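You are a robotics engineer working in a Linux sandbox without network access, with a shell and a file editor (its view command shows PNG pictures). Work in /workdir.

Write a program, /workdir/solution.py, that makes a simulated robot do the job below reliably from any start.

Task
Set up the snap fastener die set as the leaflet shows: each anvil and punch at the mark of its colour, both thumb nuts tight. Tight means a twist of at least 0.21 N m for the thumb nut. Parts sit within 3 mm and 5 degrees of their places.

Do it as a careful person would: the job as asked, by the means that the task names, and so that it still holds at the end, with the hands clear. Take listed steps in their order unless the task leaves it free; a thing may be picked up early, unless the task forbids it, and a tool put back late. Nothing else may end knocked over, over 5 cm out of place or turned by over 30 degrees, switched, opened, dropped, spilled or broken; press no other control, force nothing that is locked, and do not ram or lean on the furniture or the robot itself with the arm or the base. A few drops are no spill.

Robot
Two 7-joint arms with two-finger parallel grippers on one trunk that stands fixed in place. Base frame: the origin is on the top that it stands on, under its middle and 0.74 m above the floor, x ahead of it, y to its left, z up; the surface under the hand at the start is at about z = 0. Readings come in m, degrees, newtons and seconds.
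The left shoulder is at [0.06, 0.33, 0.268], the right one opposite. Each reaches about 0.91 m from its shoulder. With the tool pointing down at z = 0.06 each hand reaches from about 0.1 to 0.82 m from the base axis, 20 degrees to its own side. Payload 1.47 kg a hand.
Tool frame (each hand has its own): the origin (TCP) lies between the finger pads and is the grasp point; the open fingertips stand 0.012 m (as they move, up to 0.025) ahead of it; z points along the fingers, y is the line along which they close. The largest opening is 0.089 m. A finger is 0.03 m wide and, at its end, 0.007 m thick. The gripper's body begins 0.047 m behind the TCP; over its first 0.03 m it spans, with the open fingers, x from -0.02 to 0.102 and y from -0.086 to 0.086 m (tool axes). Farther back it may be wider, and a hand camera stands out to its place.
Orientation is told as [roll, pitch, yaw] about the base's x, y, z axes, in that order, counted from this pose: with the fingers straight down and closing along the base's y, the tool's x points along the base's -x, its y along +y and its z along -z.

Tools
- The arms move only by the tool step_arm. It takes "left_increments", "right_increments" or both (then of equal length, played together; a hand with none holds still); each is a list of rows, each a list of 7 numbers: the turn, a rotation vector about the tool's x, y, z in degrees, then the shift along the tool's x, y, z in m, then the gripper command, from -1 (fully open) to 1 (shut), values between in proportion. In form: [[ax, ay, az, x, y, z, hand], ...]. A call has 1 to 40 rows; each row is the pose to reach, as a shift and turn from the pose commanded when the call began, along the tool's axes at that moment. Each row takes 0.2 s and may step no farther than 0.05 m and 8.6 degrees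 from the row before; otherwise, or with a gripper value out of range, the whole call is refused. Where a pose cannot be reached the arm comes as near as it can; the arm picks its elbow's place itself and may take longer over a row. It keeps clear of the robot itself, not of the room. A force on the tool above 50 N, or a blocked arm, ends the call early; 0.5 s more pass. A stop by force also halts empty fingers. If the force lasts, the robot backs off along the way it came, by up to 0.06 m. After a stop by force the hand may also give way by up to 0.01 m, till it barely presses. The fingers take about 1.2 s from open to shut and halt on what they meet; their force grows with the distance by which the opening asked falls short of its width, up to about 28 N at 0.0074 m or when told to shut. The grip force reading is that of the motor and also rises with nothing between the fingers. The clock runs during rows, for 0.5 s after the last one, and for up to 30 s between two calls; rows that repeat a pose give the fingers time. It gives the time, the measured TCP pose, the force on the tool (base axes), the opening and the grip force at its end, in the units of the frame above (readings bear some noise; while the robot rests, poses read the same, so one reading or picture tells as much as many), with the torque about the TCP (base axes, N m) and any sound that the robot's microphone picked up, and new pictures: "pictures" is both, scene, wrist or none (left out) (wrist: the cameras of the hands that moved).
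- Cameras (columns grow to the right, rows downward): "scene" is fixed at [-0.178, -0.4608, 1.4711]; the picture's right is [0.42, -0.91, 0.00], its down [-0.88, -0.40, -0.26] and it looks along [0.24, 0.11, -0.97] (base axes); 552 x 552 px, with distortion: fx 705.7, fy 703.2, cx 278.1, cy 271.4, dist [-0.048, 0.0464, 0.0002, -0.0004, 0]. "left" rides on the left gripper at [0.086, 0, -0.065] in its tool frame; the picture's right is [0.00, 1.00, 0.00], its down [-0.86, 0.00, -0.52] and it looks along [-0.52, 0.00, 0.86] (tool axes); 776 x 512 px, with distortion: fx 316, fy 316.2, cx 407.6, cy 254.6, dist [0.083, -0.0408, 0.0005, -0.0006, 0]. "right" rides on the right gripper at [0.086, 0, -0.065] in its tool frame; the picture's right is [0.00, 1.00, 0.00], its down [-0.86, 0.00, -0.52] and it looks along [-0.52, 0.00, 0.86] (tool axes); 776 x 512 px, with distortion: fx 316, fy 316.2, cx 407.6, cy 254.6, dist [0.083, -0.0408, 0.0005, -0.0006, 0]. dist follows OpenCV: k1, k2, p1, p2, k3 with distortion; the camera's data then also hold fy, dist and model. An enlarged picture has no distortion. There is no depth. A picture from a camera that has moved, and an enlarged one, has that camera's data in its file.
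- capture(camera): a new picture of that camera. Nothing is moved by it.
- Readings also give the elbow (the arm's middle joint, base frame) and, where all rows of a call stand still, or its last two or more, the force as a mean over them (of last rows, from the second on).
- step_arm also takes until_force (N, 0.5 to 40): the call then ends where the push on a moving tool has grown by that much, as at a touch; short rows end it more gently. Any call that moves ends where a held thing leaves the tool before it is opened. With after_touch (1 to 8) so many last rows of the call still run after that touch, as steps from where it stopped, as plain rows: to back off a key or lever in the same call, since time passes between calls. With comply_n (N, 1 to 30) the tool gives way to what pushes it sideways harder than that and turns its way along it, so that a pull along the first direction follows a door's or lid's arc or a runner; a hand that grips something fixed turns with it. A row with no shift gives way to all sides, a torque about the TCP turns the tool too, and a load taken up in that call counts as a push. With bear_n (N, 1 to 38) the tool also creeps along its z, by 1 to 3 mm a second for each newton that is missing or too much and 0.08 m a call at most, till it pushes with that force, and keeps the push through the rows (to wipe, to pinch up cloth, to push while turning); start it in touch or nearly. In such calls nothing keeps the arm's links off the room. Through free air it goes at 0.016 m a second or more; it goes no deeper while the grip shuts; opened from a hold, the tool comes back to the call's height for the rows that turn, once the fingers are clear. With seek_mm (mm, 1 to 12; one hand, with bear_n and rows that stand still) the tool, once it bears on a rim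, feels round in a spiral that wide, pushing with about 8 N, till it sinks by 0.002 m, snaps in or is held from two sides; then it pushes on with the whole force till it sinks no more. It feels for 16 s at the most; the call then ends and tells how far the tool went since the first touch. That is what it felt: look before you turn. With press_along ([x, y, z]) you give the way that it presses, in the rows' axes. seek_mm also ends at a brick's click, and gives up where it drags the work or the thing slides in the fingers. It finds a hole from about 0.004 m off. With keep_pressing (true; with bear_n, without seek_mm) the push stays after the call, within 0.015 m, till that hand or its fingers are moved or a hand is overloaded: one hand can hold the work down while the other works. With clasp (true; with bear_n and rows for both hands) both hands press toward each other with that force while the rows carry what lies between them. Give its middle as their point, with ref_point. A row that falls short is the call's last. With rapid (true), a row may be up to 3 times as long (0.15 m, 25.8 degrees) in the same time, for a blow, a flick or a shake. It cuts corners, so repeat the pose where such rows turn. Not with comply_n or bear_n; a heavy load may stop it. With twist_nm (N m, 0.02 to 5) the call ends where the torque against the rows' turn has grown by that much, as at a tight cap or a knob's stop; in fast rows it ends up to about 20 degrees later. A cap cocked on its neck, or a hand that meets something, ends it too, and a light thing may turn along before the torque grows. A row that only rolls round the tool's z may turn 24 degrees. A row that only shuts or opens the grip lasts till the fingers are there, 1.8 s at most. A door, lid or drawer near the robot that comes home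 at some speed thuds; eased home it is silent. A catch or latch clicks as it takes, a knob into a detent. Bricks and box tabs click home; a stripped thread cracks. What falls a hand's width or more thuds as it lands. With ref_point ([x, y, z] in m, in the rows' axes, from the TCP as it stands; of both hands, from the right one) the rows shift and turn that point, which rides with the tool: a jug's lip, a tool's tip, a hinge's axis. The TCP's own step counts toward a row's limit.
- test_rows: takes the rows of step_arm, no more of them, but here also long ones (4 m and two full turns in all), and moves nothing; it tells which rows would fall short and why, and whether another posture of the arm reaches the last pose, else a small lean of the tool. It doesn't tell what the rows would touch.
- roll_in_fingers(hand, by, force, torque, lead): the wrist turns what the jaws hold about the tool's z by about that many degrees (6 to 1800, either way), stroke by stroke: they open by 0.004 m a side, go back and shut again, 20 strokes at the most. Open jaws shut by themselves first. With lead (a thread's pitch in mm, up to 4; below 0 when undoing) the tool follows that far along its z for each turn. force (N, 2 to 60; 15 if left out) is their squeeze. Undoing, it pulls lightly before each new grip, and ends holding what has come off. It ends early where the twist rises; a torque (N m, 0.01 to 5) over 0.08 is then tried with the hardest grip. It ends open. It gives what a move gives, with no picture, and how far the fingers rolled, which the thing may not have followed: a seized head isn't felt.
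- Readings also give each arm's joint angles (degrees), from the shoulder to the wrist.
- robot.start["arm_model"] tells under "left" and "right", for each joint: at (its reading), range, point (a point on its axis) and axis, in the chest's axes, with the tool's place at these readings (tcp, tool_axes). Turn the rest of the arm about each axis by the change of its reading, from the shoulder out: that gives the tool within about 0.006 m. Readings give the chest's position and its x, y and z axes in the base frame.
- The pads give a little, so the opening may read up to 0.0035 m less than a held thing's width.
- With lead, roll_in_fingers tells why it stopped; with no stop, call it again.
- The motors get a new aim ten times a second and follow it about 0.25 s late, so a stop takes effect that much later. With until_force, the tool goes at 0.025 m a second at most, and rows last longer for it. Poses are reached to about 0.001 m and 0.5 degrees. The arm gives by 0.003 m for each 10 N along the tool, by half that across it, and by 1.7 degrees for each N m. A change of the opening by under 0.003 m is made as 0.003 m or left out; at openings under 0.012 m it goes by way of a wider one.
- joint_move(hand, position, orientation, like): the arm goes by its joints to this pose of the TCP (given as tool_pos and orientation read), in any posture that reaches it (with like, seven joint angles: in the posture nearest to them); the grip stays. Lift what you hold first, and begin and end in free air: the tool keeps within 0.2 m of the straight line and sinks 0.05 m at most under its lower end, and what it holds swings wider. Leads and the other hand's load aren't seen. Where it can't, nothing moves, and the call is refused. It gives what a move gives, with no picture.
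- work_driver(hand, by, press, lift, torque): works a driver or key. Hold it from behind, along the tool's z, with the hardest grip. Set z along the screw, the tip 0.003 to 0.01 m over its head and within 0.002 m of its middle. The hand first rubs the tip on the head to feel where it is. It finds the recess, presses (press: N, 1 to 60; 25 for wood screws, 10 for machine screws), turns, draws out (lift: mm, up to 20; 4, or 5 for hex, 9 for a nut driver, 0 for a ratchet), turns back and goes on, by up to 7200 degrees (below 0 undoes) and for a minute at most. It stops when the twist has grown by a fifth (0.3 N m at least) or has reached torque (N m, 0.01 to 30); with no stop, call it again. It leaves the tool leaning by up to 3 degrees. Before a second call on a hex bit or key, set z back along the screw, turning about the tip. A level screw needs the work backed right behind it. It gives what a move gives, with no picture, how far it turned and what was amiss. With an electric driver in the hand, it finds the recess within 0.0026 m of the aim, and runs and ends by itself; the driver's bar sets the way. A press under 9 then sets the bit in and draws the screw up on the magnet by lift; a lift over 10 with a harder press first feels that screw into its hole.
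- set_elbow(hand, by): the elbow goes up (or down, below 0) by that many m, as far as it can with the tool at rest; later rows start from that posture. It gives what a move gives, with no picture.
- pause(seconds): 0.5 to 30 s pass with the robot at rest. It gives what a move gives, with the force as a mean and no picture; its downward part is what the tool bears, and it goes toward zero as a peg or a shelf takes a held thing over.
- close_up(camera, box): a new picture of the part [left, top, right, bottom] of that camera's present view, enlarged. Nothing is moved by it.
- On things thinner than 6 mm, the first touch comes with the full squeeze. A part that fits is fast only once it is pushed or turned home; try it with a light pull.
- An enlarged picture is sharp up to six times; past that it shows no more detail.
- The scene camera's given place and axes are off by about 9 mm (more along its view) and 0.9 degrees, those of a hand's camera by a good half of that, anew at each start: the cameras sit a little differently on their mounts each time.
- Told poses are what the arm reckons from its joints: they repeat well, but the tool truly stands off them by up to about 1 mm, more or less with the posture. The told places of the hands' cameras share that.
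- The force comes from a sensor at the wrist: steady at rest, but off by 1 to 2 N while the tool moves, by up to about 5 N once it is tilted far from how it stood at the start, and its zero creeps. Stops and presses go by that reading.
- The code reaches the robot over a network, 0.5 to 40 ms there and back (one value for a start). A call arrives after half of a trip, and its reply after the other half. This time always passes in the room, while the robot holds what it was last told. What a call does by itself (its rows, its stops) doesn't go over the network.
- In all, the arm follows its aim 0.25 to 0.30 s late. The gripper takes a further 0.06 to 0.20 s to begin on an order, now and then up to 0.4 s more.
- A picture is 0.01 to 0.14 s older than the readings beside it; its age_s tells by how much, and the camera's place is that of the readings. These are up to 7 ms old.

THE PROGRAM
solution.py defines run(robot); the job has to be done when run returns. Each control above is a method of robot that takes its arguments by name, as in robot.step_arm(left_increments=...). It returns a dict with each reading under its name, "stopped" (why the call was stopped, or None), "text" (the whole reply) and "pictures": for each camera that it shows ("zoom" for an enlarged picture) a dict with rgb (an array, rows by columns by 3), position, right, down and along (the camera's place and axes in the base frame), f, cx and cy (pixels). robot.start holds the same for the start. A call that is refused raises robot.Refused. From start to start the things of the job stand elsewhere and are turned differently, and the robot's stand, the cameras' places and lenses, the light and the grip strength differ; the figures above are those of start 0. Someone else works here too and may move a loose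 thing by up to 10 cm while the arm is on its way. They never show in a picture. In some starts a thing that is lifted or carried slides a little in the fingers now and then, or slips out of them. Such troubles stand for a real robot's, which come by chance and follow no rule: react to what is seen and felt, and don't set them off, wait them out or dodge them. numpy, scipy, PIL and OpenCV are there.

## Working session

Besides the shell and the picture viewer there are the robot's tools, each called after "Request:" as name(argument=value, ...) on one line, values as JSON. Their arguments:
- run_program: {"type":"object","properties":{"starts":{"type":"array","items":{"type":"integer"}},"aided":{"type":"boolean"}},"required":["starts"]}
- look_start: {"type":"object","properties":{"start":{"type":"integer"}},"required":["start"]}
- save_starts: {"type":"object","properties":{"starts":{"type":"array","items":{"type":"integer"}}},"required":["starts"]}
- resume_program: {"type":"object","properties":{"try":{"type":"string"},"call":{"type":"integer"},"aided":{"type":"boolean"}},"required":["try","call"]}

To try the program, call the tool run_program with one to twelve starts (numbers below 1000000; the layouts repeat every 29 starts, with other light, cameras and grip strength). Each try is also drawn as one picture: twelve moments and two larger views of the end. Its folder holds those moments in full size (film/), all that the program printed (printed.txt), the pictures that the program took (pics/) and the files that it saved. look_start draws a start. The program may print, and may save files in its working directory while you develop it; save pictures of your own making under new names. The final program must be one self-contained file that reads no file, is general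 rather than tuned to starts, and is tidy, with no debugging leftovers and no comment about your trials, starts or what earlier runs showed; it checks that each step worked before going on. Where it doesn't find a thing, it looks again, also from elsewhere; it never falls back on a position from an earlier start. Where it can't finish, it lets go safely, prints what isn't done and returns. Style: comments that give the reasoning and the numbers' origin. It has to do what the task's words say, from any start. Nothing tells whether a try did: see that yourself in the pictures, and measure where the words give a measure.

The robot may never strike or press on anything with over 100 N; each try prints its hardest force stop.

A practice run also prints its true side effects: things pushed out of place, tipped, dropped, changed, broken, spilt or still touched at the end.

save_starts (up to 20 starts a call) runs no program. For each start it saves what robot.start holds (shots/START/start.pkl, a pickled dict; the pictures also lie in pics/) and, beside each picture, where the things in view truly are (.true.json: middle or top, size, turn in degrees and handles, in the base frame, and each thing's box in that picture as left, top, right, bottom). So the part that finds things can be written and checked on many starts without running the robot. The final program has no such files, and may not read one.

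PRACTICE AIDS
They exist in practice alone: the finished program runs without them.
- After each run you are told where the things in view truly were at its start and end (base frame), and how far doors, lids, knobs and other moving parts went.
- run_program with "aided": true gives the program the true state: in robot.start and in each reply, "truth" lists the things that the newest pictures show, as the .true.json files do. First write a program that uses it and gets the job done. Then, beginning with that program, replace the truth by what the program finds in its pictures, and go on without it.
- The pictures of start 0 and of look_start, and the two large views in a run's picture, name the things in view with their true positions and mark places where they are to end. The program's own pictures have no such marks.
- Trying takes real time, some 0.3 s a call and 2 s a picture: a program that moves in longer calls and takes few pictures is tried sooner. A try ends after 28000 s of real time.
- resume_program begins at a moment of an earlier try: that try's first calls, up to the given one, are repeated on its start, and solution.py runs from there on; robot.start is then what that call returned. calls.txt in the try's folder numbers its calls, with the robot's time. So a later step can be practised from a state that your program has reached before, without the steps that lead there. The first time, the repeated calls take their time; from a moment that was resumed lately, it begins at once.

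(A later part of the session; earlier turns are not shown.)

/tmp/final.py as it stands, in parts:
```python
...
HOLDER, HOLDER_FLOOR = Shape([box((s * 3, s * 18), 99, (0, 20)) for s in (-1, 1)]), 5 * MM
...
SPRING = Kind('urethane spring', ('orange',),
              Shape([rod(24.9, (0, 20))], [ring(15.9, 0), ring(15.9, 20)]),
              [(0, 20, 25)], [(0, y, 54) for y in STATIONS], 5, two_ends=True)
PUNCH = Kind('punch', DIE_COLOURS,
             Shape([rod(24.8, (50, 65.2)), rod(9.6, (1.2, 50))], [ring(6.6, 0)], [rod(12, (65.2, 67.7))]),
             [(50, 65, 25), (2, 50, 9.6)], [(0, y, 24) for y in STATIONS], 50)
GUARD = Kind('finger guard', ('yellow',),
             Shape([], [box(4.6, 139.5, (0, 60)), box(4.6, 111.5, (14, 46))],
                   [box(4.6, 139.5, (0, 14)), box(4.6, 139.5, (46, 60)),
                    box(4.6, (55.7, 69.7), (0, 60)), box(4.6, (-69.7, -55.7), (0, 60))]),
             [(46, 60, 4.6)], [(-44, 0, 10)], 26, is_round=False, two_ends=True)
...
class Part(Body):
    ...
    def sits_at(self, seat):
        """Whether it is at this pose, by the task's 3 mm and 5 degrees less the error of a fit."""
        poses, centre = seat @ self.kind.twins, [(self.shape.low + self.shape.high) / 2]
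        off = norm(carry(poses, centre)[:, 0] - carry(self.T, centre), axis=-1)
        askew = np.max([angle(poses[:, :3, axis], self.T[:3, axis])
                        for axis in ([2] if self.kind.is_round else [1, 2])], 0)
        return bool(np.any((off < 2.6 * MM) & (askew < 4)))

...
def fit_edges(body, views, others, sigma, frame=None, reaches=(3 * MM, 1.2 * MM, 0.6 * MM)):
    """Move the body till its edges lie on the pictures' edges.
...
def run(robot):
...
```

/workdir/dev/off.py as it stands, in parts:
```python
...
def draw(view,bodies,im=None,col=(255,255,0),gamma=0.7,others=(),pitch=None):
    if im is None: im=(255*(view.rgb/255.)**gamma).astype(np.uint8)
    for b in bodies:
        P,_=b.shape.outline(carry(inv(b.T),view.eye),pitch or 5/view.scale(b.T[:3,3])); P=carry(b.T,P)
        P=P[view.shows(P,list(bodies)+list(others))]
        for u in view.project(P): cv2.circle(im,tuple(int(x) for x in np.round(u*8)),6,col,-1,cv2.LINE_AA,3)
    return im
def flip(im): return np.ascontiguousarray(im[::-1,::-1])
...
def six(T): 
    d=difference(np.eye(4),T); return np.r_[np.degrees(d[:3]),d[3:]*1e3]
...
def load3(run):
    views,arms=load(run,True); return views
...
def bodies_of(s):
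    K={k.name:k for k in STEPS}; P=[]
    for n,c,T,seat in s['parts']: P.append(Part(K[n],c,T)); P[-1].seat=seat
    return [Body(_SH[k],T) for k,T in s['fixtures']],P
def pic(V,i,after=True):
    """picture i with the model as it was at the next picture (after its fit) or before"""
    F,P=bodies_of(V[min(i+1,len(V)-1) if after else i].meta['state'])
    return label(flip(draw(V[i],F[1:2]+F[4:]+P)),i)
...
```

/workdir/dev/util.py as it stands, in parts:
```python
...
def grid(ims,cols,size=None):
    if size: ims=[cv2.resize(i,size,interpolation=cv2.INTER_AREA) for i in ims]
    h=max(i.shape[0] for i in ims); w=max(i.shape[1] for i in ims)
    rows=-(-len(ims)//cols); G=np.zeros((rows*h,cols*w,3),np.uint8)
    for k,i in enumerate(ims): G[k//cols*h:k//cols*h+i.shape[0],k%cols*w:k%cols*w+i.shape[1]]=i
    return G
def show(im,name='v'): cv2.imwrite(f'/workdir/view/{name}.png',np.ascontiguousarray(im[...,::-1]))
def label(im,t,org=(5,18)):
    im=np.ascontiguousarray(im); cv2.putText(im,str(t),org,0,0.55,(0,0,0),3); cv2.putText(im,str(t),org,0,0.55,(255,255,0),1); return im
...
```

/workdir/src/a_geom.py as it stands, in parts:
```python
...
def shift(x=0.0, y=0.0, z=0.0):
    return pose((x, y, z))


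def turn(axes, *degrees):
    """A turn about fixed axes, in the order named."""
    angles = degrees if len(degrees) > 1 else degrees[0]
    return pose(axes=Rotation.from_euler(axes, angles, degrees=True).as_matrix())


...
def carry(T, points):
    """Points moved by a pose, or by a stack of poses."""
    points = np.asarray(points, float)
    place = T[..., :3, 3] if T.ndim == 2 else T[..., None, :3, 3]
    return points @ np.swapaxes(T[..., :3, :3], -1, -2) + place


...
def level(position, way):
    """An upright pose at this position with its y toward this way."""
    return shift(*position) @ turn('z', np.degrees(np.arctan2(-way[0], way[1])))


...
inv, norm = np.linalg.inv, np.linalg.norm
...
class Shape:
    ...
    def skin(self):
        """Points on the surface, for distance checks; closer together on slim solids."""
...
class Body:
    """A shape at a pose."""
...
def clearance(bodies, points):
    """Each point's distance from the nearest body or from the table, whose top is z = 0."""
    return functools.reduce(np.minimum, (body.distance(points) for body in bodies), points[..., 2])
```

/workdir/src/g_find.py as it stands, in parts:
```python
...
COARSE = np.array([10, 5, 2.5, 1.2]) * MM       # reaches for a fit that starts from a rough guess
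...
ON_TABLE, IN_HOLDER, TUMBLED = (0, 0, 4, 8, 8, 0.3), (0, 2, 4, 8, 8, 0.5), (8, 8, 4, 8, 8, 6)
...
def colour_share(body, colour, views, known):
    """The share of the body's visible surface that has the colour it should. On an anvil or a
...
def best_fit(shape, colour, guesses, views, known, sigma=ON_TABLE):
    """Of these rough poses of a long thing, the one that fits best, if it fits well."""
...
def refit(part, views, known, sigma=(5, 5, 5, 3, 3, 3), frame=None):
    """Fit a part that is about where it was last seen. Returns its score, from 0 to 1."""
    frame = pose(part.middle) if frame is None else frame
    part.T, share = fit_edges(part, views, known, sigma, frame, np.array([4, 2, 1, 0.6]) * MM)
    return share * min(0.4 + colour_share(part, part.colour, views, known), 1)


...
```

```bash
cd /workdir; cat dev/off.py; ls runs/024_start9/pics | grep png | tail -7; grep -h "held yellow finger guard\|hover yellow finger guard\|seated yellow finger" runs/02[234]*/log.txt | sed -E 's/^\[[^]]*\] +//; s/yellow finger guard//; s/ +/ /g' | cut -c1-120
```

```text
import pickle,glob,json,os,time,types,sys
from util import *
_src=''.join(open('/workdir/src/'+f).read() for f in sorted(os.listdir('/workdir/src')) if f.endswith('.py'))
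open('/tmp/all.py','w').write(_src)
def log(*a): print(*a)
exec(compile(_src,'/tmp/all.py','exec'))
np.set_printoptions(suppress=True,precision=2,linewidth=200)
def load(run,mounts=False):
    run=run if run.startswith('/') else '/workdir/runs/'+run
    meta=[]
    with open(run+'/views.pkl','rb') as fh:
        while fh.peek(1): meta+=pickle.load(fh)
    arms={h:types.SimpleNamespace(name=h,mount=np.eye(4)) for h in('left','right')}
    files=[f for f in sorted(glob.glob(run+'/pics/*.png'),key=lambda f:int(os.path.basename(f).split('_')[0])) if not os.path.basename(f).startswith('000')]
    out=[];k=0
    for m in meta:
        while k<len(files):
            rgb=cv2.imread(files[k])[...,::-1]; k+=1
            if int(rgb.astype(np.int64).sum())==m['sum']: break
        else: print('missing picture',m['n']); break
        v=View.__new__(View); v.arm=arms[m['hand']]; v.rgb=np.ascontiguousarray(rgb); v.size=np.array(rgb.shape[1::-1])
        for a in('told','focus','centre','lens','tool','tag'): setattr(v,a,m[a])
        v.hands=[Body(hand_shape(round(m['opening']*1e3)-4*m.get('held',0),False),m['tool']),Body(hand_shape(round(m['other_opening']*1e3)-4*m.get('other_held',0)),m['other'])]
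        v.links=[Balls(*b) for b in m.get('links',[])]
        if m.get('white') is not None: v.arm.white=m['white']
        v.meta=m; v.file=files[k-1]; out.append(v)
        if mounts: arms[m['hand']].mount=m['mount']
    return out,arms
def draw(view,bodies,im=None,col=(255,255,0),gamma=0.7,others=(),pitch=None):
    if im is None: im=(255*(view.rgb/255.)**gamma).astype(np.uint8)
    for b in bodies:
        P,_=b.shape.outline(carry(inv(b.T),view.eye),pitch or 5/view.scale(b.T[:3,3])); P=carry(b.T,P)
        P=P[view.shows(P,list(bodies)+list(others))]
        for u in view.project(P): cv2.circle(im,tuple(int(x) for x in np.round(u*8)),6,col,-1,cv2.LINE_AA,3)
    return im
def flip(im): return np.ascontiguousarray(im[::-1,::-1])
def rect(view,T,ur,vr,res=0.0001,step=5):
    p=dict(position=view.eye,right=view.T[:3,0],down=view.T[:3,1],along=view.T[:3,2],f=view.focus[0],fy=view.focus[1],cx=view.centre[0],cy=view.centre[1],dist=view.lens,rgb=view.rgb)
    return plane(p,T[:3,3],T[:3,0],T[:3,1],ur,vr,res,step)
def six(T): 
    d=difference(np.eye(4),T); return np.r_[np.degrees(d[:3]),d[3:]*1e3]
def load_cal(run):
    views,arms=load(run); d,out=pickle.load(open('/workdir/dev/cal.pkl','rb')); S,m=out[run]
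    for h in arms: arms[h].mount=m[h]
    return views,S
def gam(im,g=0.7): return (255*(im/255.)**g).astype(np.uint8)

def load2(run):
    views,arms=load(run); out=pickle.load(open('/workdir/runs/'+run+'/cal.pkl','rb'))
    for h in arms: arms[h].mount=out[h][1]
    return views,out['left'][0]
def load3(run):
    views,arms=load(run,True); return views
def world(run):
    w=pickle.load(open('/workdir/runs/'+run+'/world.pkl','rb'))
    K={k.name:k for k in STEPS}
    parts=[Part(K[n],c,T) for n,c,T in w['parts']]
    sh=[STAND.shape,SHOE,LEAFLET,WALL,RACKS[1],RACKS[0],HOLDER]
    return [Body(s,T) for s,T in zip(sh,w['fixtures'])],parts,w
def tint(v,c): 
    im=gam(v.rgb); m=v.masks[c]>0; im[m]=im[m]//2+np.array([0,100,100],np.uint8); return im
_SH=dict(STAND=STAND.shape,UNSEEN=UNSEEN.shape,SHOE=SHOE,LEAFLET=LEAFLET,WALL=WALL,R0=RACKS[0],R1=RACKS[1],HOLDER=HOLDER)
def bodies_of(s):
    K={k.name:k for k in STEPS}; P=[]
    for n,c,T,seat in s['parts']: P.append(Part(K[n],c,T)); P[-1].seat=seat
    return [Body(_SH[k],T) for k,T in s['fixtures']],P
def pic(V,i,after=True):
    """picture i with the model as it was at the next picture (after its fit) or before"""
    F,P=bodies_of(V[min(i+1,len(V)-1) if after else i].meta['state'])
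    return label(flip(draw(V[i],F[1:2]+F[4:]+P)),i)
class FakeRobot:
    class Refused(Exception): pass
    def __init__(s,run): s.start=pickle.load(open(f'/workdir/runs/{run}/start.pkl','rb'))
def bench(run,s):
    if isinstance(s,int): s=pickle.load(open(f'/workdir/runs/{run}/ck{s}.pkl','rb'))
    b=Fitter(FakeRobot(run)); b.fixtures,b.parts=bodies_of(s); b.marks=s['marks']; b.shoe=b.fixtures[1]
    for a,d in zip(b.arms,s['arms']):
        for k in ('mount','shoe','white','command','aim','width','grasp','rest','T','q','opening','parked'):
            if k in d: setattr(a,k,d[k])
        a.held=None if d['held'] is None else b.parts[d['held']]
    return b
669_zoom.png
679_zoom.png
687_zoom.png
690_zoom.png
697_zoom.png
705_zoom.png
707_zoom.png
hover score 0.98 TRUE-EST [-0.1 0.1 -1.6] tilt 0 vs 0 moved [ 0.17 -0.8 0.1 ] turned [-0.13 0.07 -0.3 ]
held score 0.88 0.88 TRUE-EST [ 0. -0.5 -2.1] tilt 0 vs 0 change [-0.11 -0.14 -0.08 -0.11 0.06 -0.41]
held score 0.87 0.87 TRUE-EST [ 0.4 0.4 -2.8] tilt 0 vs 0 change [-0.06 0.17 0.04 -0.23 0.12 -0.2 ]
seated 0.9 [ 0.16 0.6 0.08 0.11 0.11 -0.17] True
hover score 0.97 TRUE-EST [-0.1 1.1 -1.2] tilt 0 vs 1 moved [-0.21 -1.09 0.09] turned [ 0.81 0.14 -0.28]
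held score 0.97 0.97 TRUE-EST [-0.5 0.7 -1.1] tilt 1 vs 0 change [ 0.28 -0.46 0.23 0.09 0.09 0.08]
held score 0.97 0.97 TRUE-EST [-0.2 -0.2 -1.5] tilt 0 vs 0 change [ 0.08 -0.14 -0.12 0.04 -0. -0.01]
seated 1.0 [-0.54 0.45 0.32 -0.6 -0.82 0.8 ] True
hover score 0.95 TRUE-EST [-0.7 1.1 -0.4] tilt 0 vs 1 moved [ 0.23 -1.26 0.47] turned [ 0.51 0.37 -0.36]
held score 0.86 0.86 TRUE-EST [ 0.3 0.4 -0.4] tilt 0 vs 0 change [-0.29 0.19 -0.07 0.34 -0.09 0.31]
held score 0.91 0.91 TRUE-EST [-0.2 0.5 -0.5] tilt 1 vs 0 change [ 0.11 -0.2 -0.17 -0.03 0.08 -0.19]
seated 0.81 [-0.29 0.59 0.08 0.08 -0.85 -0.03] True
hover score 0.85 TRUE-EST [ 0.1 -0.2 -0.2] tilt 0 vs 1 moved [-0.15 0.17 0.3 ] turned [-0.52 -0.38 0.17]
held score 0.63 0.98 TRUE-EST [ 1. -1.5 -0.5] tilt 1 vs 3 change [-0.42 -3.02 -0.64 -1.52 0.28 3.4 ]
held score 0.85 0.85 TRUE-EST [ 1. -1.1 -0. ] tilt 2 vs 1 change [-0.12 0.86 0.05 0.37 -0.18 0.02]
held score 0.88 0.88 TRUE-EST [ 0.3 1.1 -0.4] tilt 1 vs 2 change [ 0.13 1.6 0.11 0.37 -0.23 -0.07]
seated 1.0 [-0.99 -0.14 -0.29 0.14 -1.95 0.93] True
hover score 0.99 TRUE-EST [-0.6 0.2 -2.8] tilt 0 vs 0 moved [-0.33 0.35 0.06] turned [ 0.08 -0.43 0.33]
held score 0.9 0.9 TRUE-EST [-0.1 1.2 -2.7] tilt 0 vs 0 change [ 0.18 0.04 -0.28 0.12 -0.31 0.11]
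held score 0.79 0.79 TRUE-EST [ 0. 1.2 -2.8] tilt 0 vs 0 change [ 0.06 0.17 -0.01 0.03 -0.08 0.06]
seated 0.74 [-0.11 0.07 0.37 0.62 0.1 -0.65] True
hover score 0.95 TRUE-EST [-0.2 -0.8 -1.3] tilt 0 vs 1 moved [-0.28 0.65 0.24] turned [-0.88 0.66 0.25]
held score 0.76 0.76 TRUE-EST [-0.3 0.6 -0.8] tilt 1 vs 0 change [ 0.22 -0.1 -0.18 -0.33 -0.18 -0.29]
held score 0.67 0.67 TRUE-EST [-0.3 -0.1 -1. ] tilt 1 vs 0 change [ 0.1 -0.03 0.07 0.08 0.16 -0.05]
seated 0.83 [-0.13 -0.41 0.25 0.55 -0.15 -0.23] True
hover score 0.97 TRUE-EST [0.1 0.7 0.1] tilt 0 vs 0 moved [-0.21 0.58 -0.05] turned [ 0.18 0.03 -0.31]
held score 0.83 0.83 TRUE-EST [ 0.4 -0.3 0.4] tilt 0 vs 0 change [-0.04 0.36 0.18 0.34 0.19 -0.35]
held score 0.84 0.84 TRUE-EST [ 0.8 -1.1 -0.2] tilt 0 vs 0 change [ 0.06 0.19 0.15 0.09 -0.26 -0.35]
seated 0.89 [ 1.08 -0.01 -0.04 0.21 1.14 2.21] True
hover score 1.0 TRUE-EST [ 0.1 -0.4 -0.2] tilt 0 vs 0 moved [-0.28 0.26 0.06] turned [-0.02 -0.03 0.08]
held score 1.0 1.0 TRUE-EST [ 0.7 -0.8 0. ] tilt 0 vs 0 change [-0.22 0.37 0.04 0.25 -0.17 0.05]
held score 0.98 0.98 TRUE-EST [ 0.1 -0.2 -0. ] tilt 0 vs 0 change [ 0.03 -0.11 -0.02 0.06 -0.2 -0.06]
seated 0.99 [ 0.66 -0.16 0.25 0.87 0.54 1.04] True
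hover score 0.96 TRUE-EST [ 0.4 -0.2 -0.1] tilt 0 vs 1 moved [ 0.37 0.59 -0.15] turned [-0.19 0.61 -0.31]
held score 0.73 0.73 TRUE-EST [-0.2 0. -0.4] tilt 0 vs 0 change [-0.21 0.1 0. -0.03 0.1 -0.26]
held score 0.66 0.66 TRUE-EST [-0.2 -0.7 -0.5] tilt 0 vs 0 change [-0.01 0.02 -0.01 -0.04 -0.02 -0.21]
seated 0.72 [ 0.44 0.62 -0.13 -0.11 0.26 1.04] True
hover score 1.0 TRUE-EST [-0.2 0.7 -0.3] tilt 0 vs 0 moved [ 0.04 -0.58 -0.2 ] turned [ 0.07 0.02 -0.05]
held score 0.99 0.99 TRUE-EST [ 0.4 0.4 -0.5] tilt 0 vs 1 change [ 0.07 0.42 0.06 0.07 0.13 -0.21]
held score 0.92 0.92 TRUE-EST [0.5 0.6 0.1] tilt 1 vs 0 change [ 0.04 0.01 0. 0.08 -0.04 -0.06]
seated 0.99 [-1.13 1.38 -0.01 -1.41 -1.52 1.62] True
hover score 0.92 TRUE-EST [ 0.8 0.3 -1. ] tilt 0 vs 1 moved [ 0.05 -1.02 -0.1 ] turned [ 0.6 -1.04 0.46]
held score 0.53 0.65 TRUE-EST [-0.8 -0.2 -5.5] tilt 1 vs 3 change [-0.05 -2.81 0.27 0.24 -0.17 0.89]
held score 0.69 0.69 TRUE-EST [-0.3 -0.2 -5.2] tilt 2 vs 2 change [ 0.03 1.75 -0.08 0.05 -0.2 0.05]
held score 0.6 0.6 TRUE-EST [ 0. 0.3 -6. ] tilt 0 vs 0 change [-0.01 0.28 0.12 0.15 0.16 0.09]
seated 0.97 [-0.91 -0.53 -0.12 1.74 -1.17 1.17] True
hover score 0.89 TRUE-EST [-0.9 -0.1 0.5] tilt 0 vs 1 moved [-0.29 -0.02 0.12] turned [ 0.06 1.28 -0.69]
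held score 0.75 0.75 TRUE-EST [-1.1 1.5 0.6] tilt 0 vs 0 change [-0.08 0.3 -0.15 -0.11 -0.05 -0.24]
held score 0.74 0.74 TRUE-EST [-0.6 0.6 -0.4] tilt 0 vs 1 change [-0.14 0.49 -0.01 -0.15 0.1 -0.43]
seated 0.83 [-0.03 0.59 0.15 -0.28 -0.55 -0.49] True
hover score 1.0 TRUE-EST [-0.3 0.6 0. ] tilt 0 vs 0 moved [ 0.01 -0.15 -0.23] turned [-0. -0.16 0.06]
held score 0.81 0.81 TRUE-EST [0.7 0.6 0.1] tilt 0 vs 0 change [-0.24 -0.05 -0.09 -0.03 0.16 0.17]
held score 0.79 0.79 TRUE-EST [0.4 0.6 0. ] tilt 0 vs 0 change [ 0.02 0.51 0.11 -0.09 -0.12 -0.25]
seated 0.99 [-0.89 -0.15 -0.05 0.58 -1.89 1.06] True
hover score 0.99 TRUE-EST [-1.1 -0.6 -0.8] tilt 0 vs 1 moved [0.72 0.02 0.34] turned [-0.63 0.42 -0.02]
held score 0.98 0.98 TRUE-EST [ 0.8 0.2 -0.5] tilt 1 vs 0 change [-0.31 0.37 -0.08 -0.05 0.55 -0.08]
held score 0.96 0.96 TRUE-EST [ 0.8 0. -0.8] tilt 1 vs 1 change [ 0.01 -0.62 -0.05 -0. 0.08 0.02]
seated 1.0 [-0.35 0.05 -0.21 0.29 -1.66 0.7 ] True
hover score 0.95 TRUE-EST [-1. 0.7 -0.8] tilt 0 vs 1 moved [ 0.2 -0.48 0.21] turned [ 0.78 -0.24 0.06]
held score 0.93 0.93 TRUE-EST [ 0.1 1.4 -0.7] tilt 1 vs 0 change [-0.28 -0.15 -0.65 -0.02 0.08 0.05]
held score 0.73 0.73 TRUE-EST [-0.1 1.5 -0.2] tilt 1 vs 0 change [ 0.05 0.21 -0.22 -0.03 0.19 -0.13]
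seated 1.0 [-0.73 -0.2 -0.22 0.59 -1.52 1.04] True
hover score 1.0 TRUE-EST [-0.3 0.4 0.3] tilt 0 vs 0 moved [ 0.1 -0.47 0.15] turned [-0.13 0.07 -0.01]
held score 0.95 0.95 TRUE-EST [ 0.5 0.8 -0. ] tilt 0 vs 0 change [-0.12 -0.29 -0.35 -0.26 -0.03 -0.1 ]
held score 0.73 0.73 TRUE-EST [-0.4 0.9 0.1] tilt 0 vs 1 change [ 0.08 0.48 0.14 -0.05 0.09 -0.38]
seated 0.99 [-0.85 -0.14 0.03 0.73 -1.26 1.01] True
hover score 0.94 TRUE-EST [ 0.2 -1.8 -1. ] tilt 0 vs 0 moved [-0.16 0.85 -0.04] turned [-0.35 0.2 0.24]
held score 0.72 0.72 TRUE-EST [-0.4 0.6 -2.1] tilt 0 vs 0 change [ 0.09 -0. -0.29 -0.67 -0.05 -0.38]
held score 0.67 0.67 TRUE-EST [ 0.3 0.9 -1.9] tilt 0 vs 0 change [ 0. -0.2 -0.01 -0.2 -0.2 -0.11]
seated 0.84 [ 0.3 -0.52 -0.19 0.18 1.08 -0.4 ] True
hover score 0.94 TRUE-EST [ 0.4 1.1 -2.8] tilt 0 vs 3 moved [-1.17 2.16 0.05] turned [ 0.18 -0.49 1.15]
held score 0.65 0.9 TRUE-EST [ 0. -2.3 -3.4] tilt 3 vs 1 change [-0.29 -1.05 -0.28 -2.38 0.12 -0.18]
held score 0.83 0.83 TRUE-EST [-0.2 -1.6 -3.5] tilt 4 vs 1 change [-0.13 1.38 0.06 0.2 -0.13 0.01]
seated 0.85 [ 0.65 0.55 -0.07 -0.94 2.34 0.36] True
```

```bash
cd /workdir/dev; cat util.py | grep -n "^def " ; cat > t40.py <<'EOF'
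from off import *
V=load3('024_start9')
print(len(V))
show(grid([pic(V,i) for i in (146,147,148,149,150,151)],2))
EOF
python3 t40.py
```

```text
3:def loadpic(path):
10:def proj(p,X):
20:def ortho(p,x0,x1,y0,y1,z,res):
25:def grid(ims,cols,size=None):
31:def show(im,name='v'): cv2.imwrite(f'/workdir/view/{name}.png',np.ascontiguousarray(im[...,::-1]))
32:def label(im,t,org=(5,18)):
34:def plane(p,O,U,V,ur,vr,res=0.00025,step=10):
152
```

View /workdir/view/v.png

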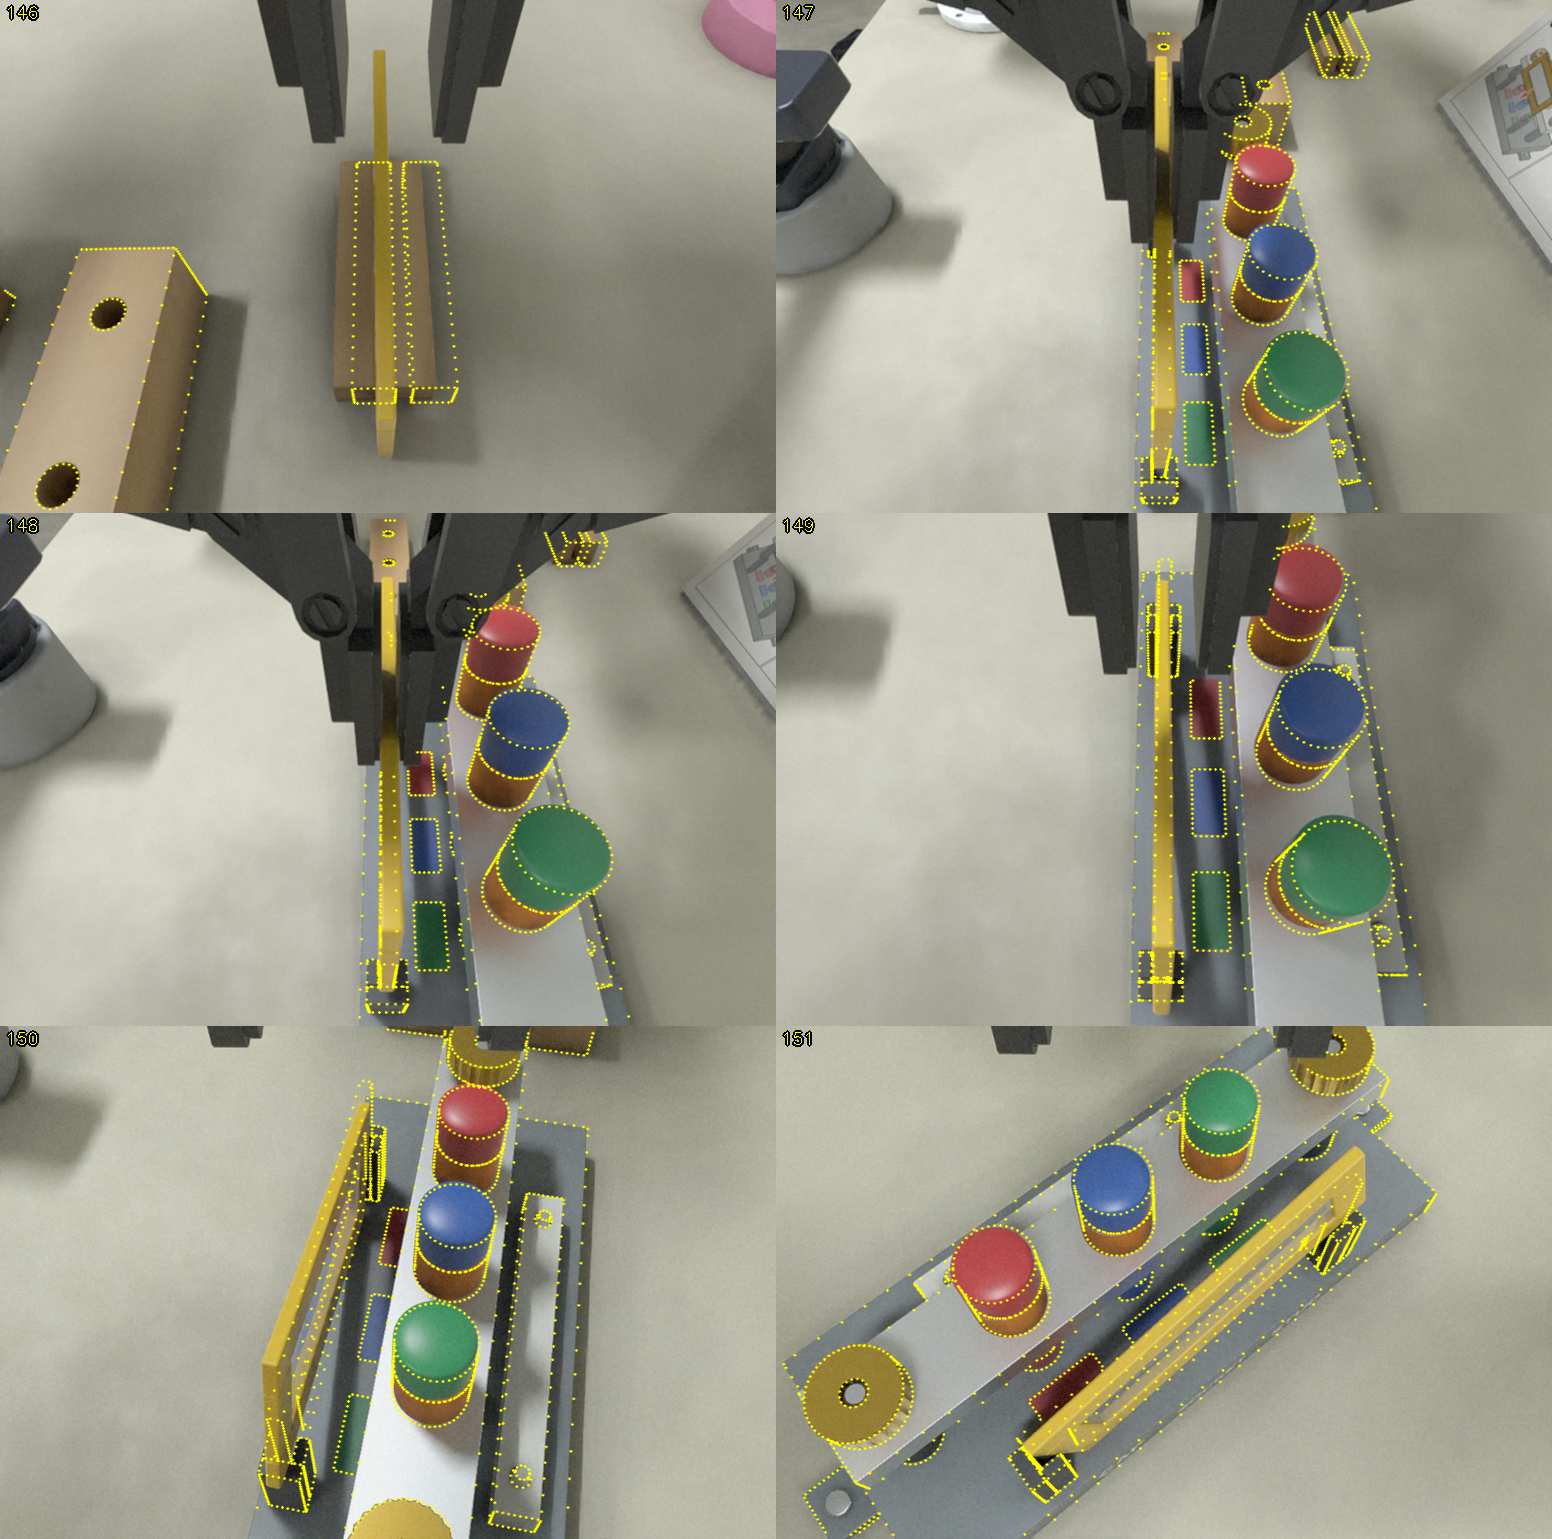

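```bash
cd /workdir/dev; grep -n "best fit yellow\|gone\|TROUBLE" ../runs/024_start9/log.txt | cut -c1-150; cat > t41.py <<'EOF'
from off import *
V=load3('024_start9')
last=None
for i,v in enumerate(V):
    s=v.meta['state']
    g=[T for n,c,T,seat in s['parts'] if n=='finger guard']
    if g and (last is None or not np.allclose(g[0],last)): print(i,six(g[0])); last=g[0]
F,P=bodies_of(V[150].meta['state']); g=[p for p in P if p.kind is GUARD][0]; known=F+[p for p in P if p is not g]
for p in P:
    if p.kind in (SPRING,PUNCH,GUARD):
        kn=F+[o for o in P if o is not p]
        for sig in (np.ones(6),(5,5,5,3,3,3)):
            q=Part(p.kind,p.colour,p.T); sc=refit(q,V[150:152],kn,sig); print(p,round(sc,2),six(inv(p.T)@q.T),q.sits_at(p.T))
T=best_fit(GUARD.shape,'yellow',[g.T],V[150:152],known,TUMBLED); print(T is not None and six(inv(g.T)@T))
EOF
python3 t41.py
```

```text
5:[  61s c42 #17]    best fit yellow 0.81 3 [-11.42   0.02 179.56 431.45 239.59   6.25]
6:[  75s c48 #19]    best fit yellow 0.5 1 [  -5.92    0.   -179.75  425.41  246.16    4.92]
42:[ 332s c147 #55]    best fit yellow 0.91 1 [  0.01  -0.86   0.24 425.51 239.6    4.69]
43:[ 341s c151 #57]    best fit yellow 0.41 1 [  0.    -0.4    0.06 424.85 247.12   5.03]
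44:[ 428s c151 #57]    best fit yellow 0.88 781 [  0.31  -0.63   0.3  426.14 239.66   2.86]
45:[ 449s c155 #59]    best fit yellow 0.67 1 [  2.77   0.27  -1.12 425.4  238.17   7.78]
72:[ 594s c215 #69] TROUBLE green anvil it is not where it was ~~~~~~~~~~^^^^^^^^^^^^^^^^^^^^^^
199:[1527s c529 #128] TROUBLE blue punch the blue punch has slipped out ~~~~~~~~~~^^^^^^^^^^^^^^
59 [  2.77   0.27  -1.12 425.4  238.17   7.78]
147 [  -0.2    -0.      0.1   251.2  -109.64   86.21]
148 [   0.16    0.29   -0.02  250.92 -109.51   62.56]
149 [   0.     -0.      0.13  251.09 -109.14   30.16]
150 [   0.      0.     -0.26  251.32 -109.71   29.97]
green punch 0.83 [-1.01 -0.2  -0.   -0.13 -0.27  0.29] True
green punch 0.85 [-2.38 -1.06  0.    0.74 -1.67  0.26] True
red punch 0.84 [-0.07  0.18  0.   -0.52  0.85  0.3 ] True
red punch 0.85 [-0.06  0.73  0.   -1.11  0.87  0.29] True
orange urethane spring 0.8 [ 0.33 -0.25  0.   -0.45  0.96  1.63] True
orange urethane spring 0.77 [ 0.51 -0.29  0.   -0.49  1.01  2.14] True
orange urethane spring 0.51 [ 0.31 -0.51  0.    0.43  0.92  0.66] True
orange urethane spring 0.54 [ 0.56 -1.84 -0.    0.6   0.85  0.99] True
orange urethane spring 0.64 [-0.02  0.39  0.   -0.51  0.96  1.29] True
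orange urethane spring 0.67 [-0.35  0.2   0.   -0.68  1.21  2.86] False
yellow finger guard 0.36 [-0.23 -0.02 -0.94 -0.23  0.26  0.97] True
yellow finger guard 0.37 [-1.17 -1.05 -0.4   0.07 -0.63  1.35] True
blue punch 0.83 [-0.55 -0.07  0.   -0.21  0.45  0.33] True
blue punch 0.85 [-1.1  -0.93  0.    0.65 -0.1   0.39] True
   best fit yellow 0.8 1 [ -16.37    0.19   -0.22  251.14 -123.52   41.29]
[-16.37   0.16   0.04  -0.12 -13.81  11.33]
```

```bash
cd /workdir/dev; cat > t42.py <<'EOF'
from off import *
V=load3('024_start9')
G=Body(GUARD.shape,shift(0.425,0.24,0.005))
ims=[]
for i in (17,18,55,56,57,58):
    F,P=bodies_of(V[i].meta['state'])
    ims.append(label(flip(draw(V[i],[G],draw(V[i],F[4:],col=(0,255,255)),col=(255,0,0),pitch=0.004)),i))
show(grid(ims,2))
for i in ((17,19),(55,57),(57,59)):
    F,P=bodies_of(V[i[0]].meta['state'])
    for kn in (F+P,[f for f in F if f.shape is not HOLDER]+P):
        T,share=fit_edges(G,V[i[0]:i[1]],kn,IN_HOLDER,G.T,COARSE[2:]); print(i,six(T),round(share,2),colour_share(Body(G.shape,T),'yellow',V[i[0]:i[1]],kn), clearance(kn,carry(T,G.shape.skin[::5])).min())
EOF
python3 t42.py
```

```text
(17, 19) [  0.    -0.01   0.15 424.48 240.61   4.51] 0.86 0.7777777777777778 -0.006849008146673441
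(17, 19) [  0.     0.63   0.15 424.   240.61   5.34] 0.83 0.7859531772575251 0.005316503973593071
(55, 57) [ -0.    -0.28   0.12 424.76 240.46   5.03] 0.74 0.7866108786610879 -0.006575067061930895
(55, 57) [ -0.    -0.19   0.1  424.67 240.47   5.  ] 0.73 0.6725352112676056 0.004991726938609365
(57, 59) [  0.     0.13   0.11 424.62 240.34   5.67] 0.88 0.7137254901960784 -0.0066768149845302105
(57, 59) [  0.     0.22   0.11 424.56 240.36   5.7 ] 0.85 0.6026490066225165 0.005694286649612342
```

View /workdir/view/v.png

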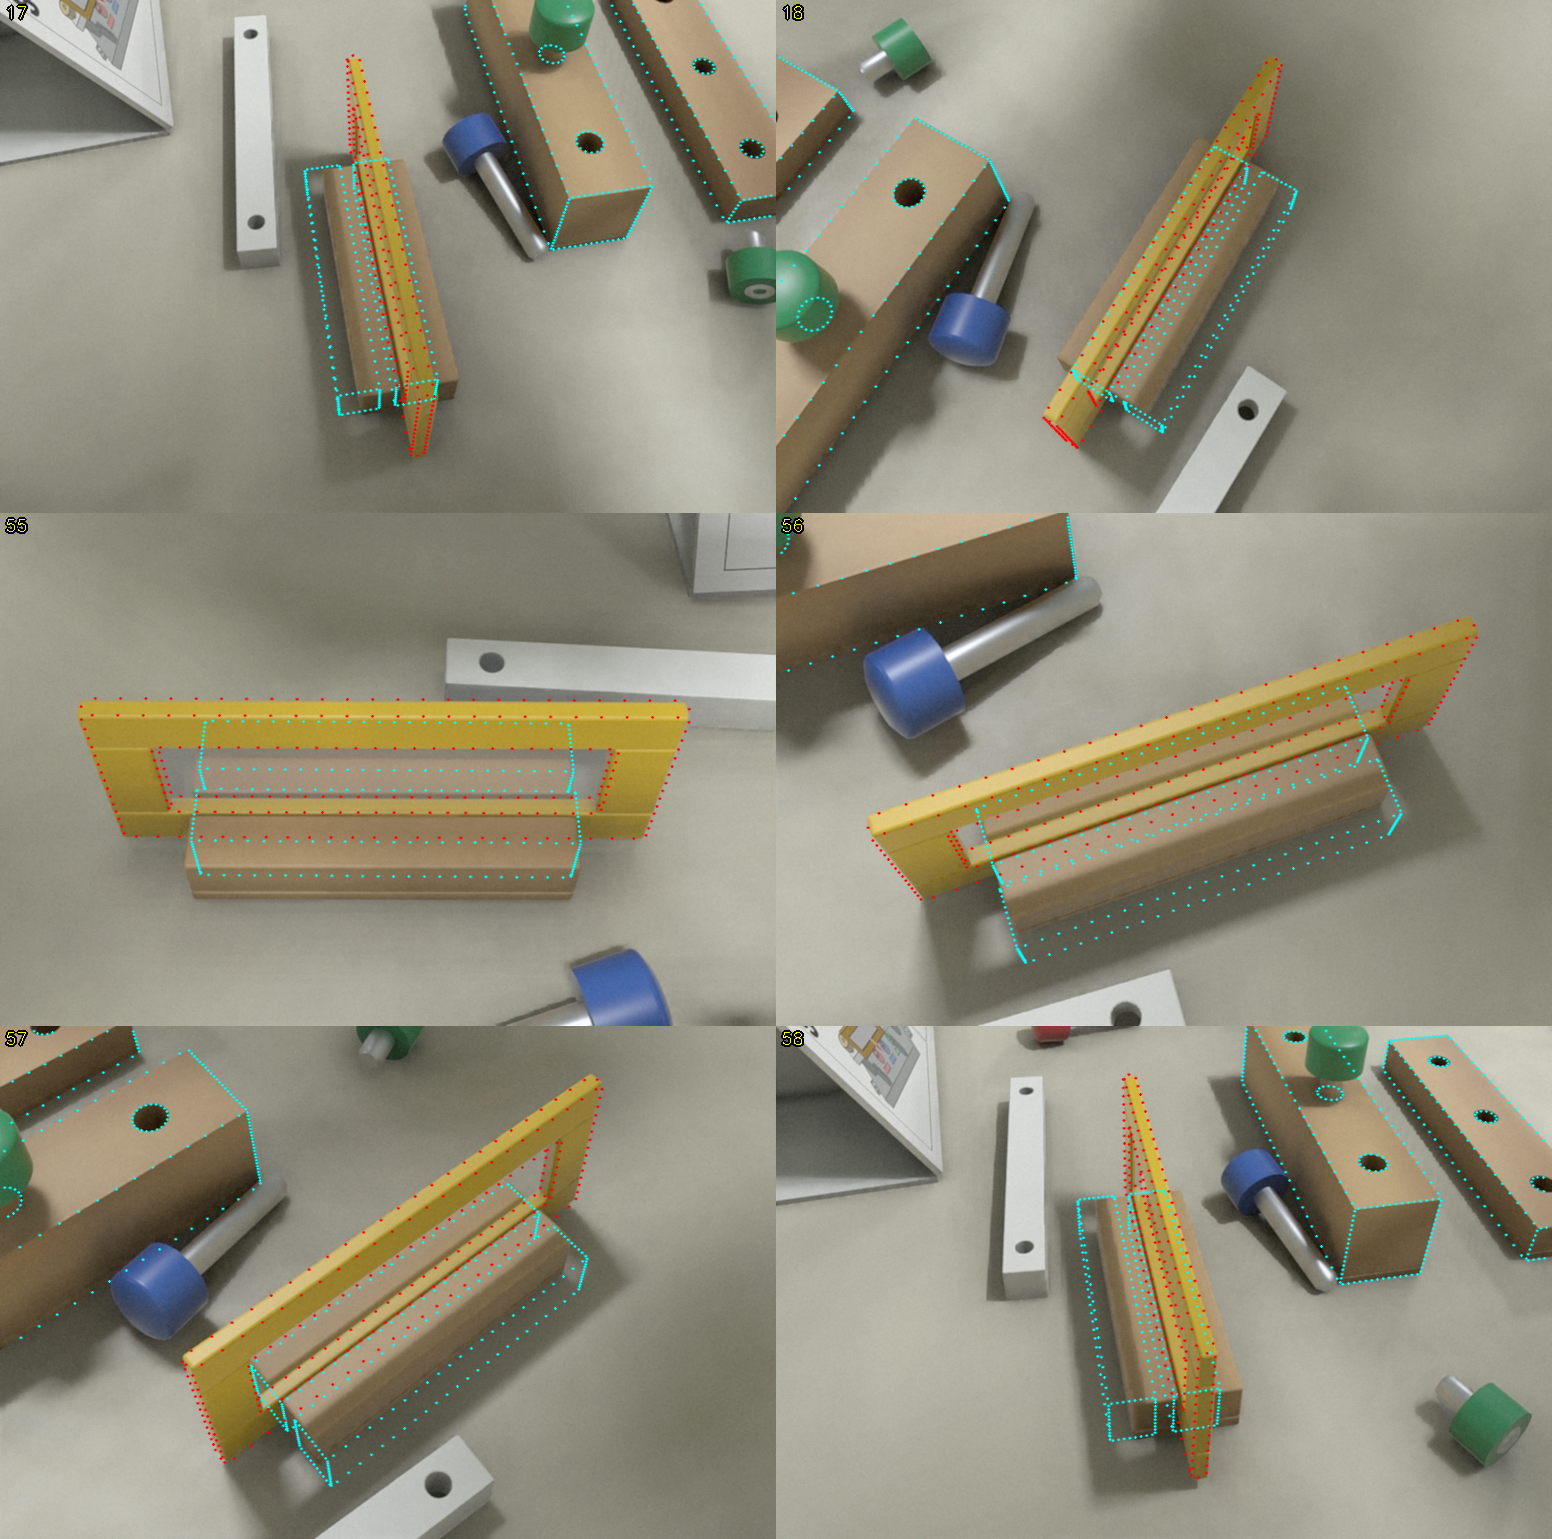

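```bash
cd /workdir/dev; cat > t43.py <<'EOF'
from off import *
import off
off.log=lambda *a:None
from multiprocessing import Pool
runs=sorted(os.path.basename(r) for r in glob.glob('/workdir/runs/02[234]_*'))
def one(run):
    V=load3(run); out=[]
    S=[v.meta['state'] for v in V]
    has=lambda s:[T for n,c,T,seat in s['parts'] if n=='finger guard']
    ih=next(i for i,s in enumerate(S) if any(k=='HOLDER' for k,T in s['fixtures']))
    F,P=bodies_of(S[ih]); H=[f for f in F if f.shape is HOLDER][0]; kn=[f for f in F if f is not H]+P
    true=shift(*F[1].T[:2,3]+(0.13,0.35),0.005)
    vs=V[ih:ih+2]
    res=[]
    for g in (shift(z=0.005)@H.T, true@shift(0.006,0.004)@turn('y',-6)):
        T=best_fit(GUARD.shape,'yellow',[g],vs,kn,IN_HOLDER)
        if T is None: res.append('None'); continue
        if T[1,1]<0: T=T@turn('z',180)
        _,share=fit_edges(Body(GUARD.shape,T),vs,kn,np.zeros(6),reaches=COARSE[-1:]); sc=share*min(0.3+colour_share(Body(GUARD.shape,T),'yellow',vs,kn),1)
        foot=level(T[:3,3]*(1,1,0),T[:3,1])
        Hh=fit_edges(Body(HOLDER,foot),vs,[*kn,Body(GUARD.shape,T)],(0,0,0.5,1,5,0),foot,COARSE[1:])[0]
        res.append(f'{sc:.2f} {six(inv(true)@T)[1:].round(1)} H {((Hh-true)[:2,3]*1e3).round(1)}')
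    # final inspection
    F,P=bodies_of(S[-1]); sc=[]
    for p in P:
        if p.kind in (SPRING,PUNCH,GUARD):
            q=Part(p.kind,p.colour,p.T); s=refit(q,V[-2:],F+[o for o in P if o is not p],np.ones(6)); sc.append((p.kind.name[0],round(float(s),2)))
    return f'{run[4:]:8} '+' | '.join(res)+' '+' '.join(f'{a}{b}' for a,b in sorted(sc))
if __name__=='__main__':
    with Pool(4) as p:
        for r in p.imap(one,runs): print(r)
EOF
nproc; time python3 t43.py
```

```text
2
start10  0.71 [-0.2  0.1  0.2  0.3  1.6] H [ 0.  -0.5] | 0.73 [-0.2  0.1  0.2  0.3  1.5] H [ 0.  -0.5] f0.89 p0.85 p0.91 p0.92 u0.63 u0.66 u0.77
start4   0.79 [-0.   0.1  0.3  0.6  1. ] H [0.3 0.3] | 0.79 [-0.   0.1  0.3  0.6  1. ] H [0.3 0.3] f0.73 p0.86 p0.93 p0.93 u0.62 u0.63 u0.66
start5   0.88 [-0.2  0.1  0.1  0.8 -0. ] H [0.1 0.4] | 0.88 [-0.2  0.1  0.1  0.8 -0.1] H [0.1 0.4] f0.77 p0.86 p0.88 p0.89 u0.65 u0.66 u0.74
start6   0.88 [-0.3  0.2  0.9  0.5  0. ] H [0.7 0.5] | 0.88 [-0.3  0.2  0.9  0.5  0. ] H [0.7 0.5] f0.8 p0.89 p0.9 p0.93 u0.5 u0.52 u0.6
start7   0.64 [-0.7  0.1  1.2  0.2  2.6] H [0.9 0.4] | 0.62 [-0.7  0.1  1.2  0.2  2.2] H [0.9 0.3] f0.85 p0.86 p0.87 p0.95 u0.55 u0.69 u0.78
start8   0.83 [ 1.1 -0.2 -0.8 -0.1  1. ] H [ 0.1 -0.3] | 0.80 [ 1.  -0.2 -0.8 -0.1  0.6] H [ 0.1 -0.3] f0.75 p0.83 p0.85 p0.89 u0.6 u0.66 u0.67
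start11  0.81 [ 0.3 -0.2  0.5 -1.  -0. ] H [ 0.8 -1. ] | 0.77 [-5.1 -0.   6.2 -1.1  0. ] H [ 4.8 -1. ] f0.76 p0.88 p0.91 p0.93 u0.47 u0.59 u0.61
start12  0.85 [-0.4 -0.   0.4 -0.1  0.1] H [ 0. -0.] | 0.86 [-0.4 -0.   0.4 -0.1  0.1] H [ 0. -0.] f0.85 p0.9 p0.91 p0.92 u0.66 u0.67 u0.74
start13  0.85 [ 0.3  0.  -0.1 -0.3  0.3] H [ 0.1 -0.2] | 0.84 [ 0.3  0.  -0.1 -0.3  0.3] H [ 0.1 -0.2] f0.78 p0.88 p0.91 p0.91 u0.58 u0.65 u0.78
start14  0.82 [-0.  -0.1  0.3  0.3  0.3] H [0.4 0.1] | 0.83 [-0.  -0.1  0.4  0.3  0.3] H [0.4 0.1] f0.77 p0.86 p0.88 p0.9 u0.43 u0.62 u0.71
start15  0.83 [-0.1 -0.1 -0.5 -0.   1.5] H [-0.6 -0.6] | 0.83 [-0.1 -0.1 -0.5 -0.   1.5] H [-0.6 -0.6] f0.81 p0.84 p0.89 p0.89 u0.55 u0.6 u0.71
start16  0.83 [-0.1  0.4 -0.1  0.7 -0.4] H [-0.2  0.6] | 0.80 [-4.5  0.5  4.3  2.3  0.2] H [-0.2  0.6] f0.93 p0.87 p0.88 p0.91 u0.64 u0.66 u0.76
start1   0.83 [-0.3 -0.3  0.8  0.2  0.3] H [ 0.7 -0.1] | 0.83 [-0.3 -0.2  0.8  0.3  0.3] H [ 0.7 -0.1] f0.79 p0.83 p0.84 p0.9 u0.54 u0.63 u0.67
start17  0.83 [-0.5 -0.1  0.4  0.3  0.3] H [ 0.1 -0.1] | 0.70 [-4.4 -0.2  4.4 -0.2  0.5] H [ 0.1 -0.1] f0.74 p0.66 p0.67 p0.74 u0.46 u0.64 u0.75
start18  0.84 [-0.1  0.4  0.4  0.6  1.6] H [0.3 0.7] | 0.82 [-0.2  0.5  0.5  0.6  0.7] H [0.2 0.7] f0.77 p0.88 p0.91 p0.91 u0.7 u0.72 u0.74
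start19  0.82 [-0.3 -0.   0.1  0.1 -0.5] H [ 0.1 -0.3] | 0.83 [-0.3 -0.1  0.1  0.  -0.5] H [ 0.1 -0.3] f0.94 p0.85 p0.88 p0.91 u0.67 u0.69 u0.78
start3   0.86 [-0.2  0.1  0.1  0.3  1.2] H [ 0.1 -0.4] | 0.85 [-0.2  0.1  0.1  0.3  1.2] H [ 0.1 -0.4] f0.83 p0.87 p0.89 p0.92 u0.56 u0.6 u0.82
start9   0.84 [ 0.6  0.1 -1.2 -0.1  0.3] H [-0.7  0.1] | 0.84 [ 0.6  0.1 -1.2 -0.1  0.2] H [-0.7  0.1] f0.36 p0.83 p0.83 p0.84 u0.51 u0.64 u0.8
real	0m36.838s
user	1m9.192s
sys	0m1.938s
```

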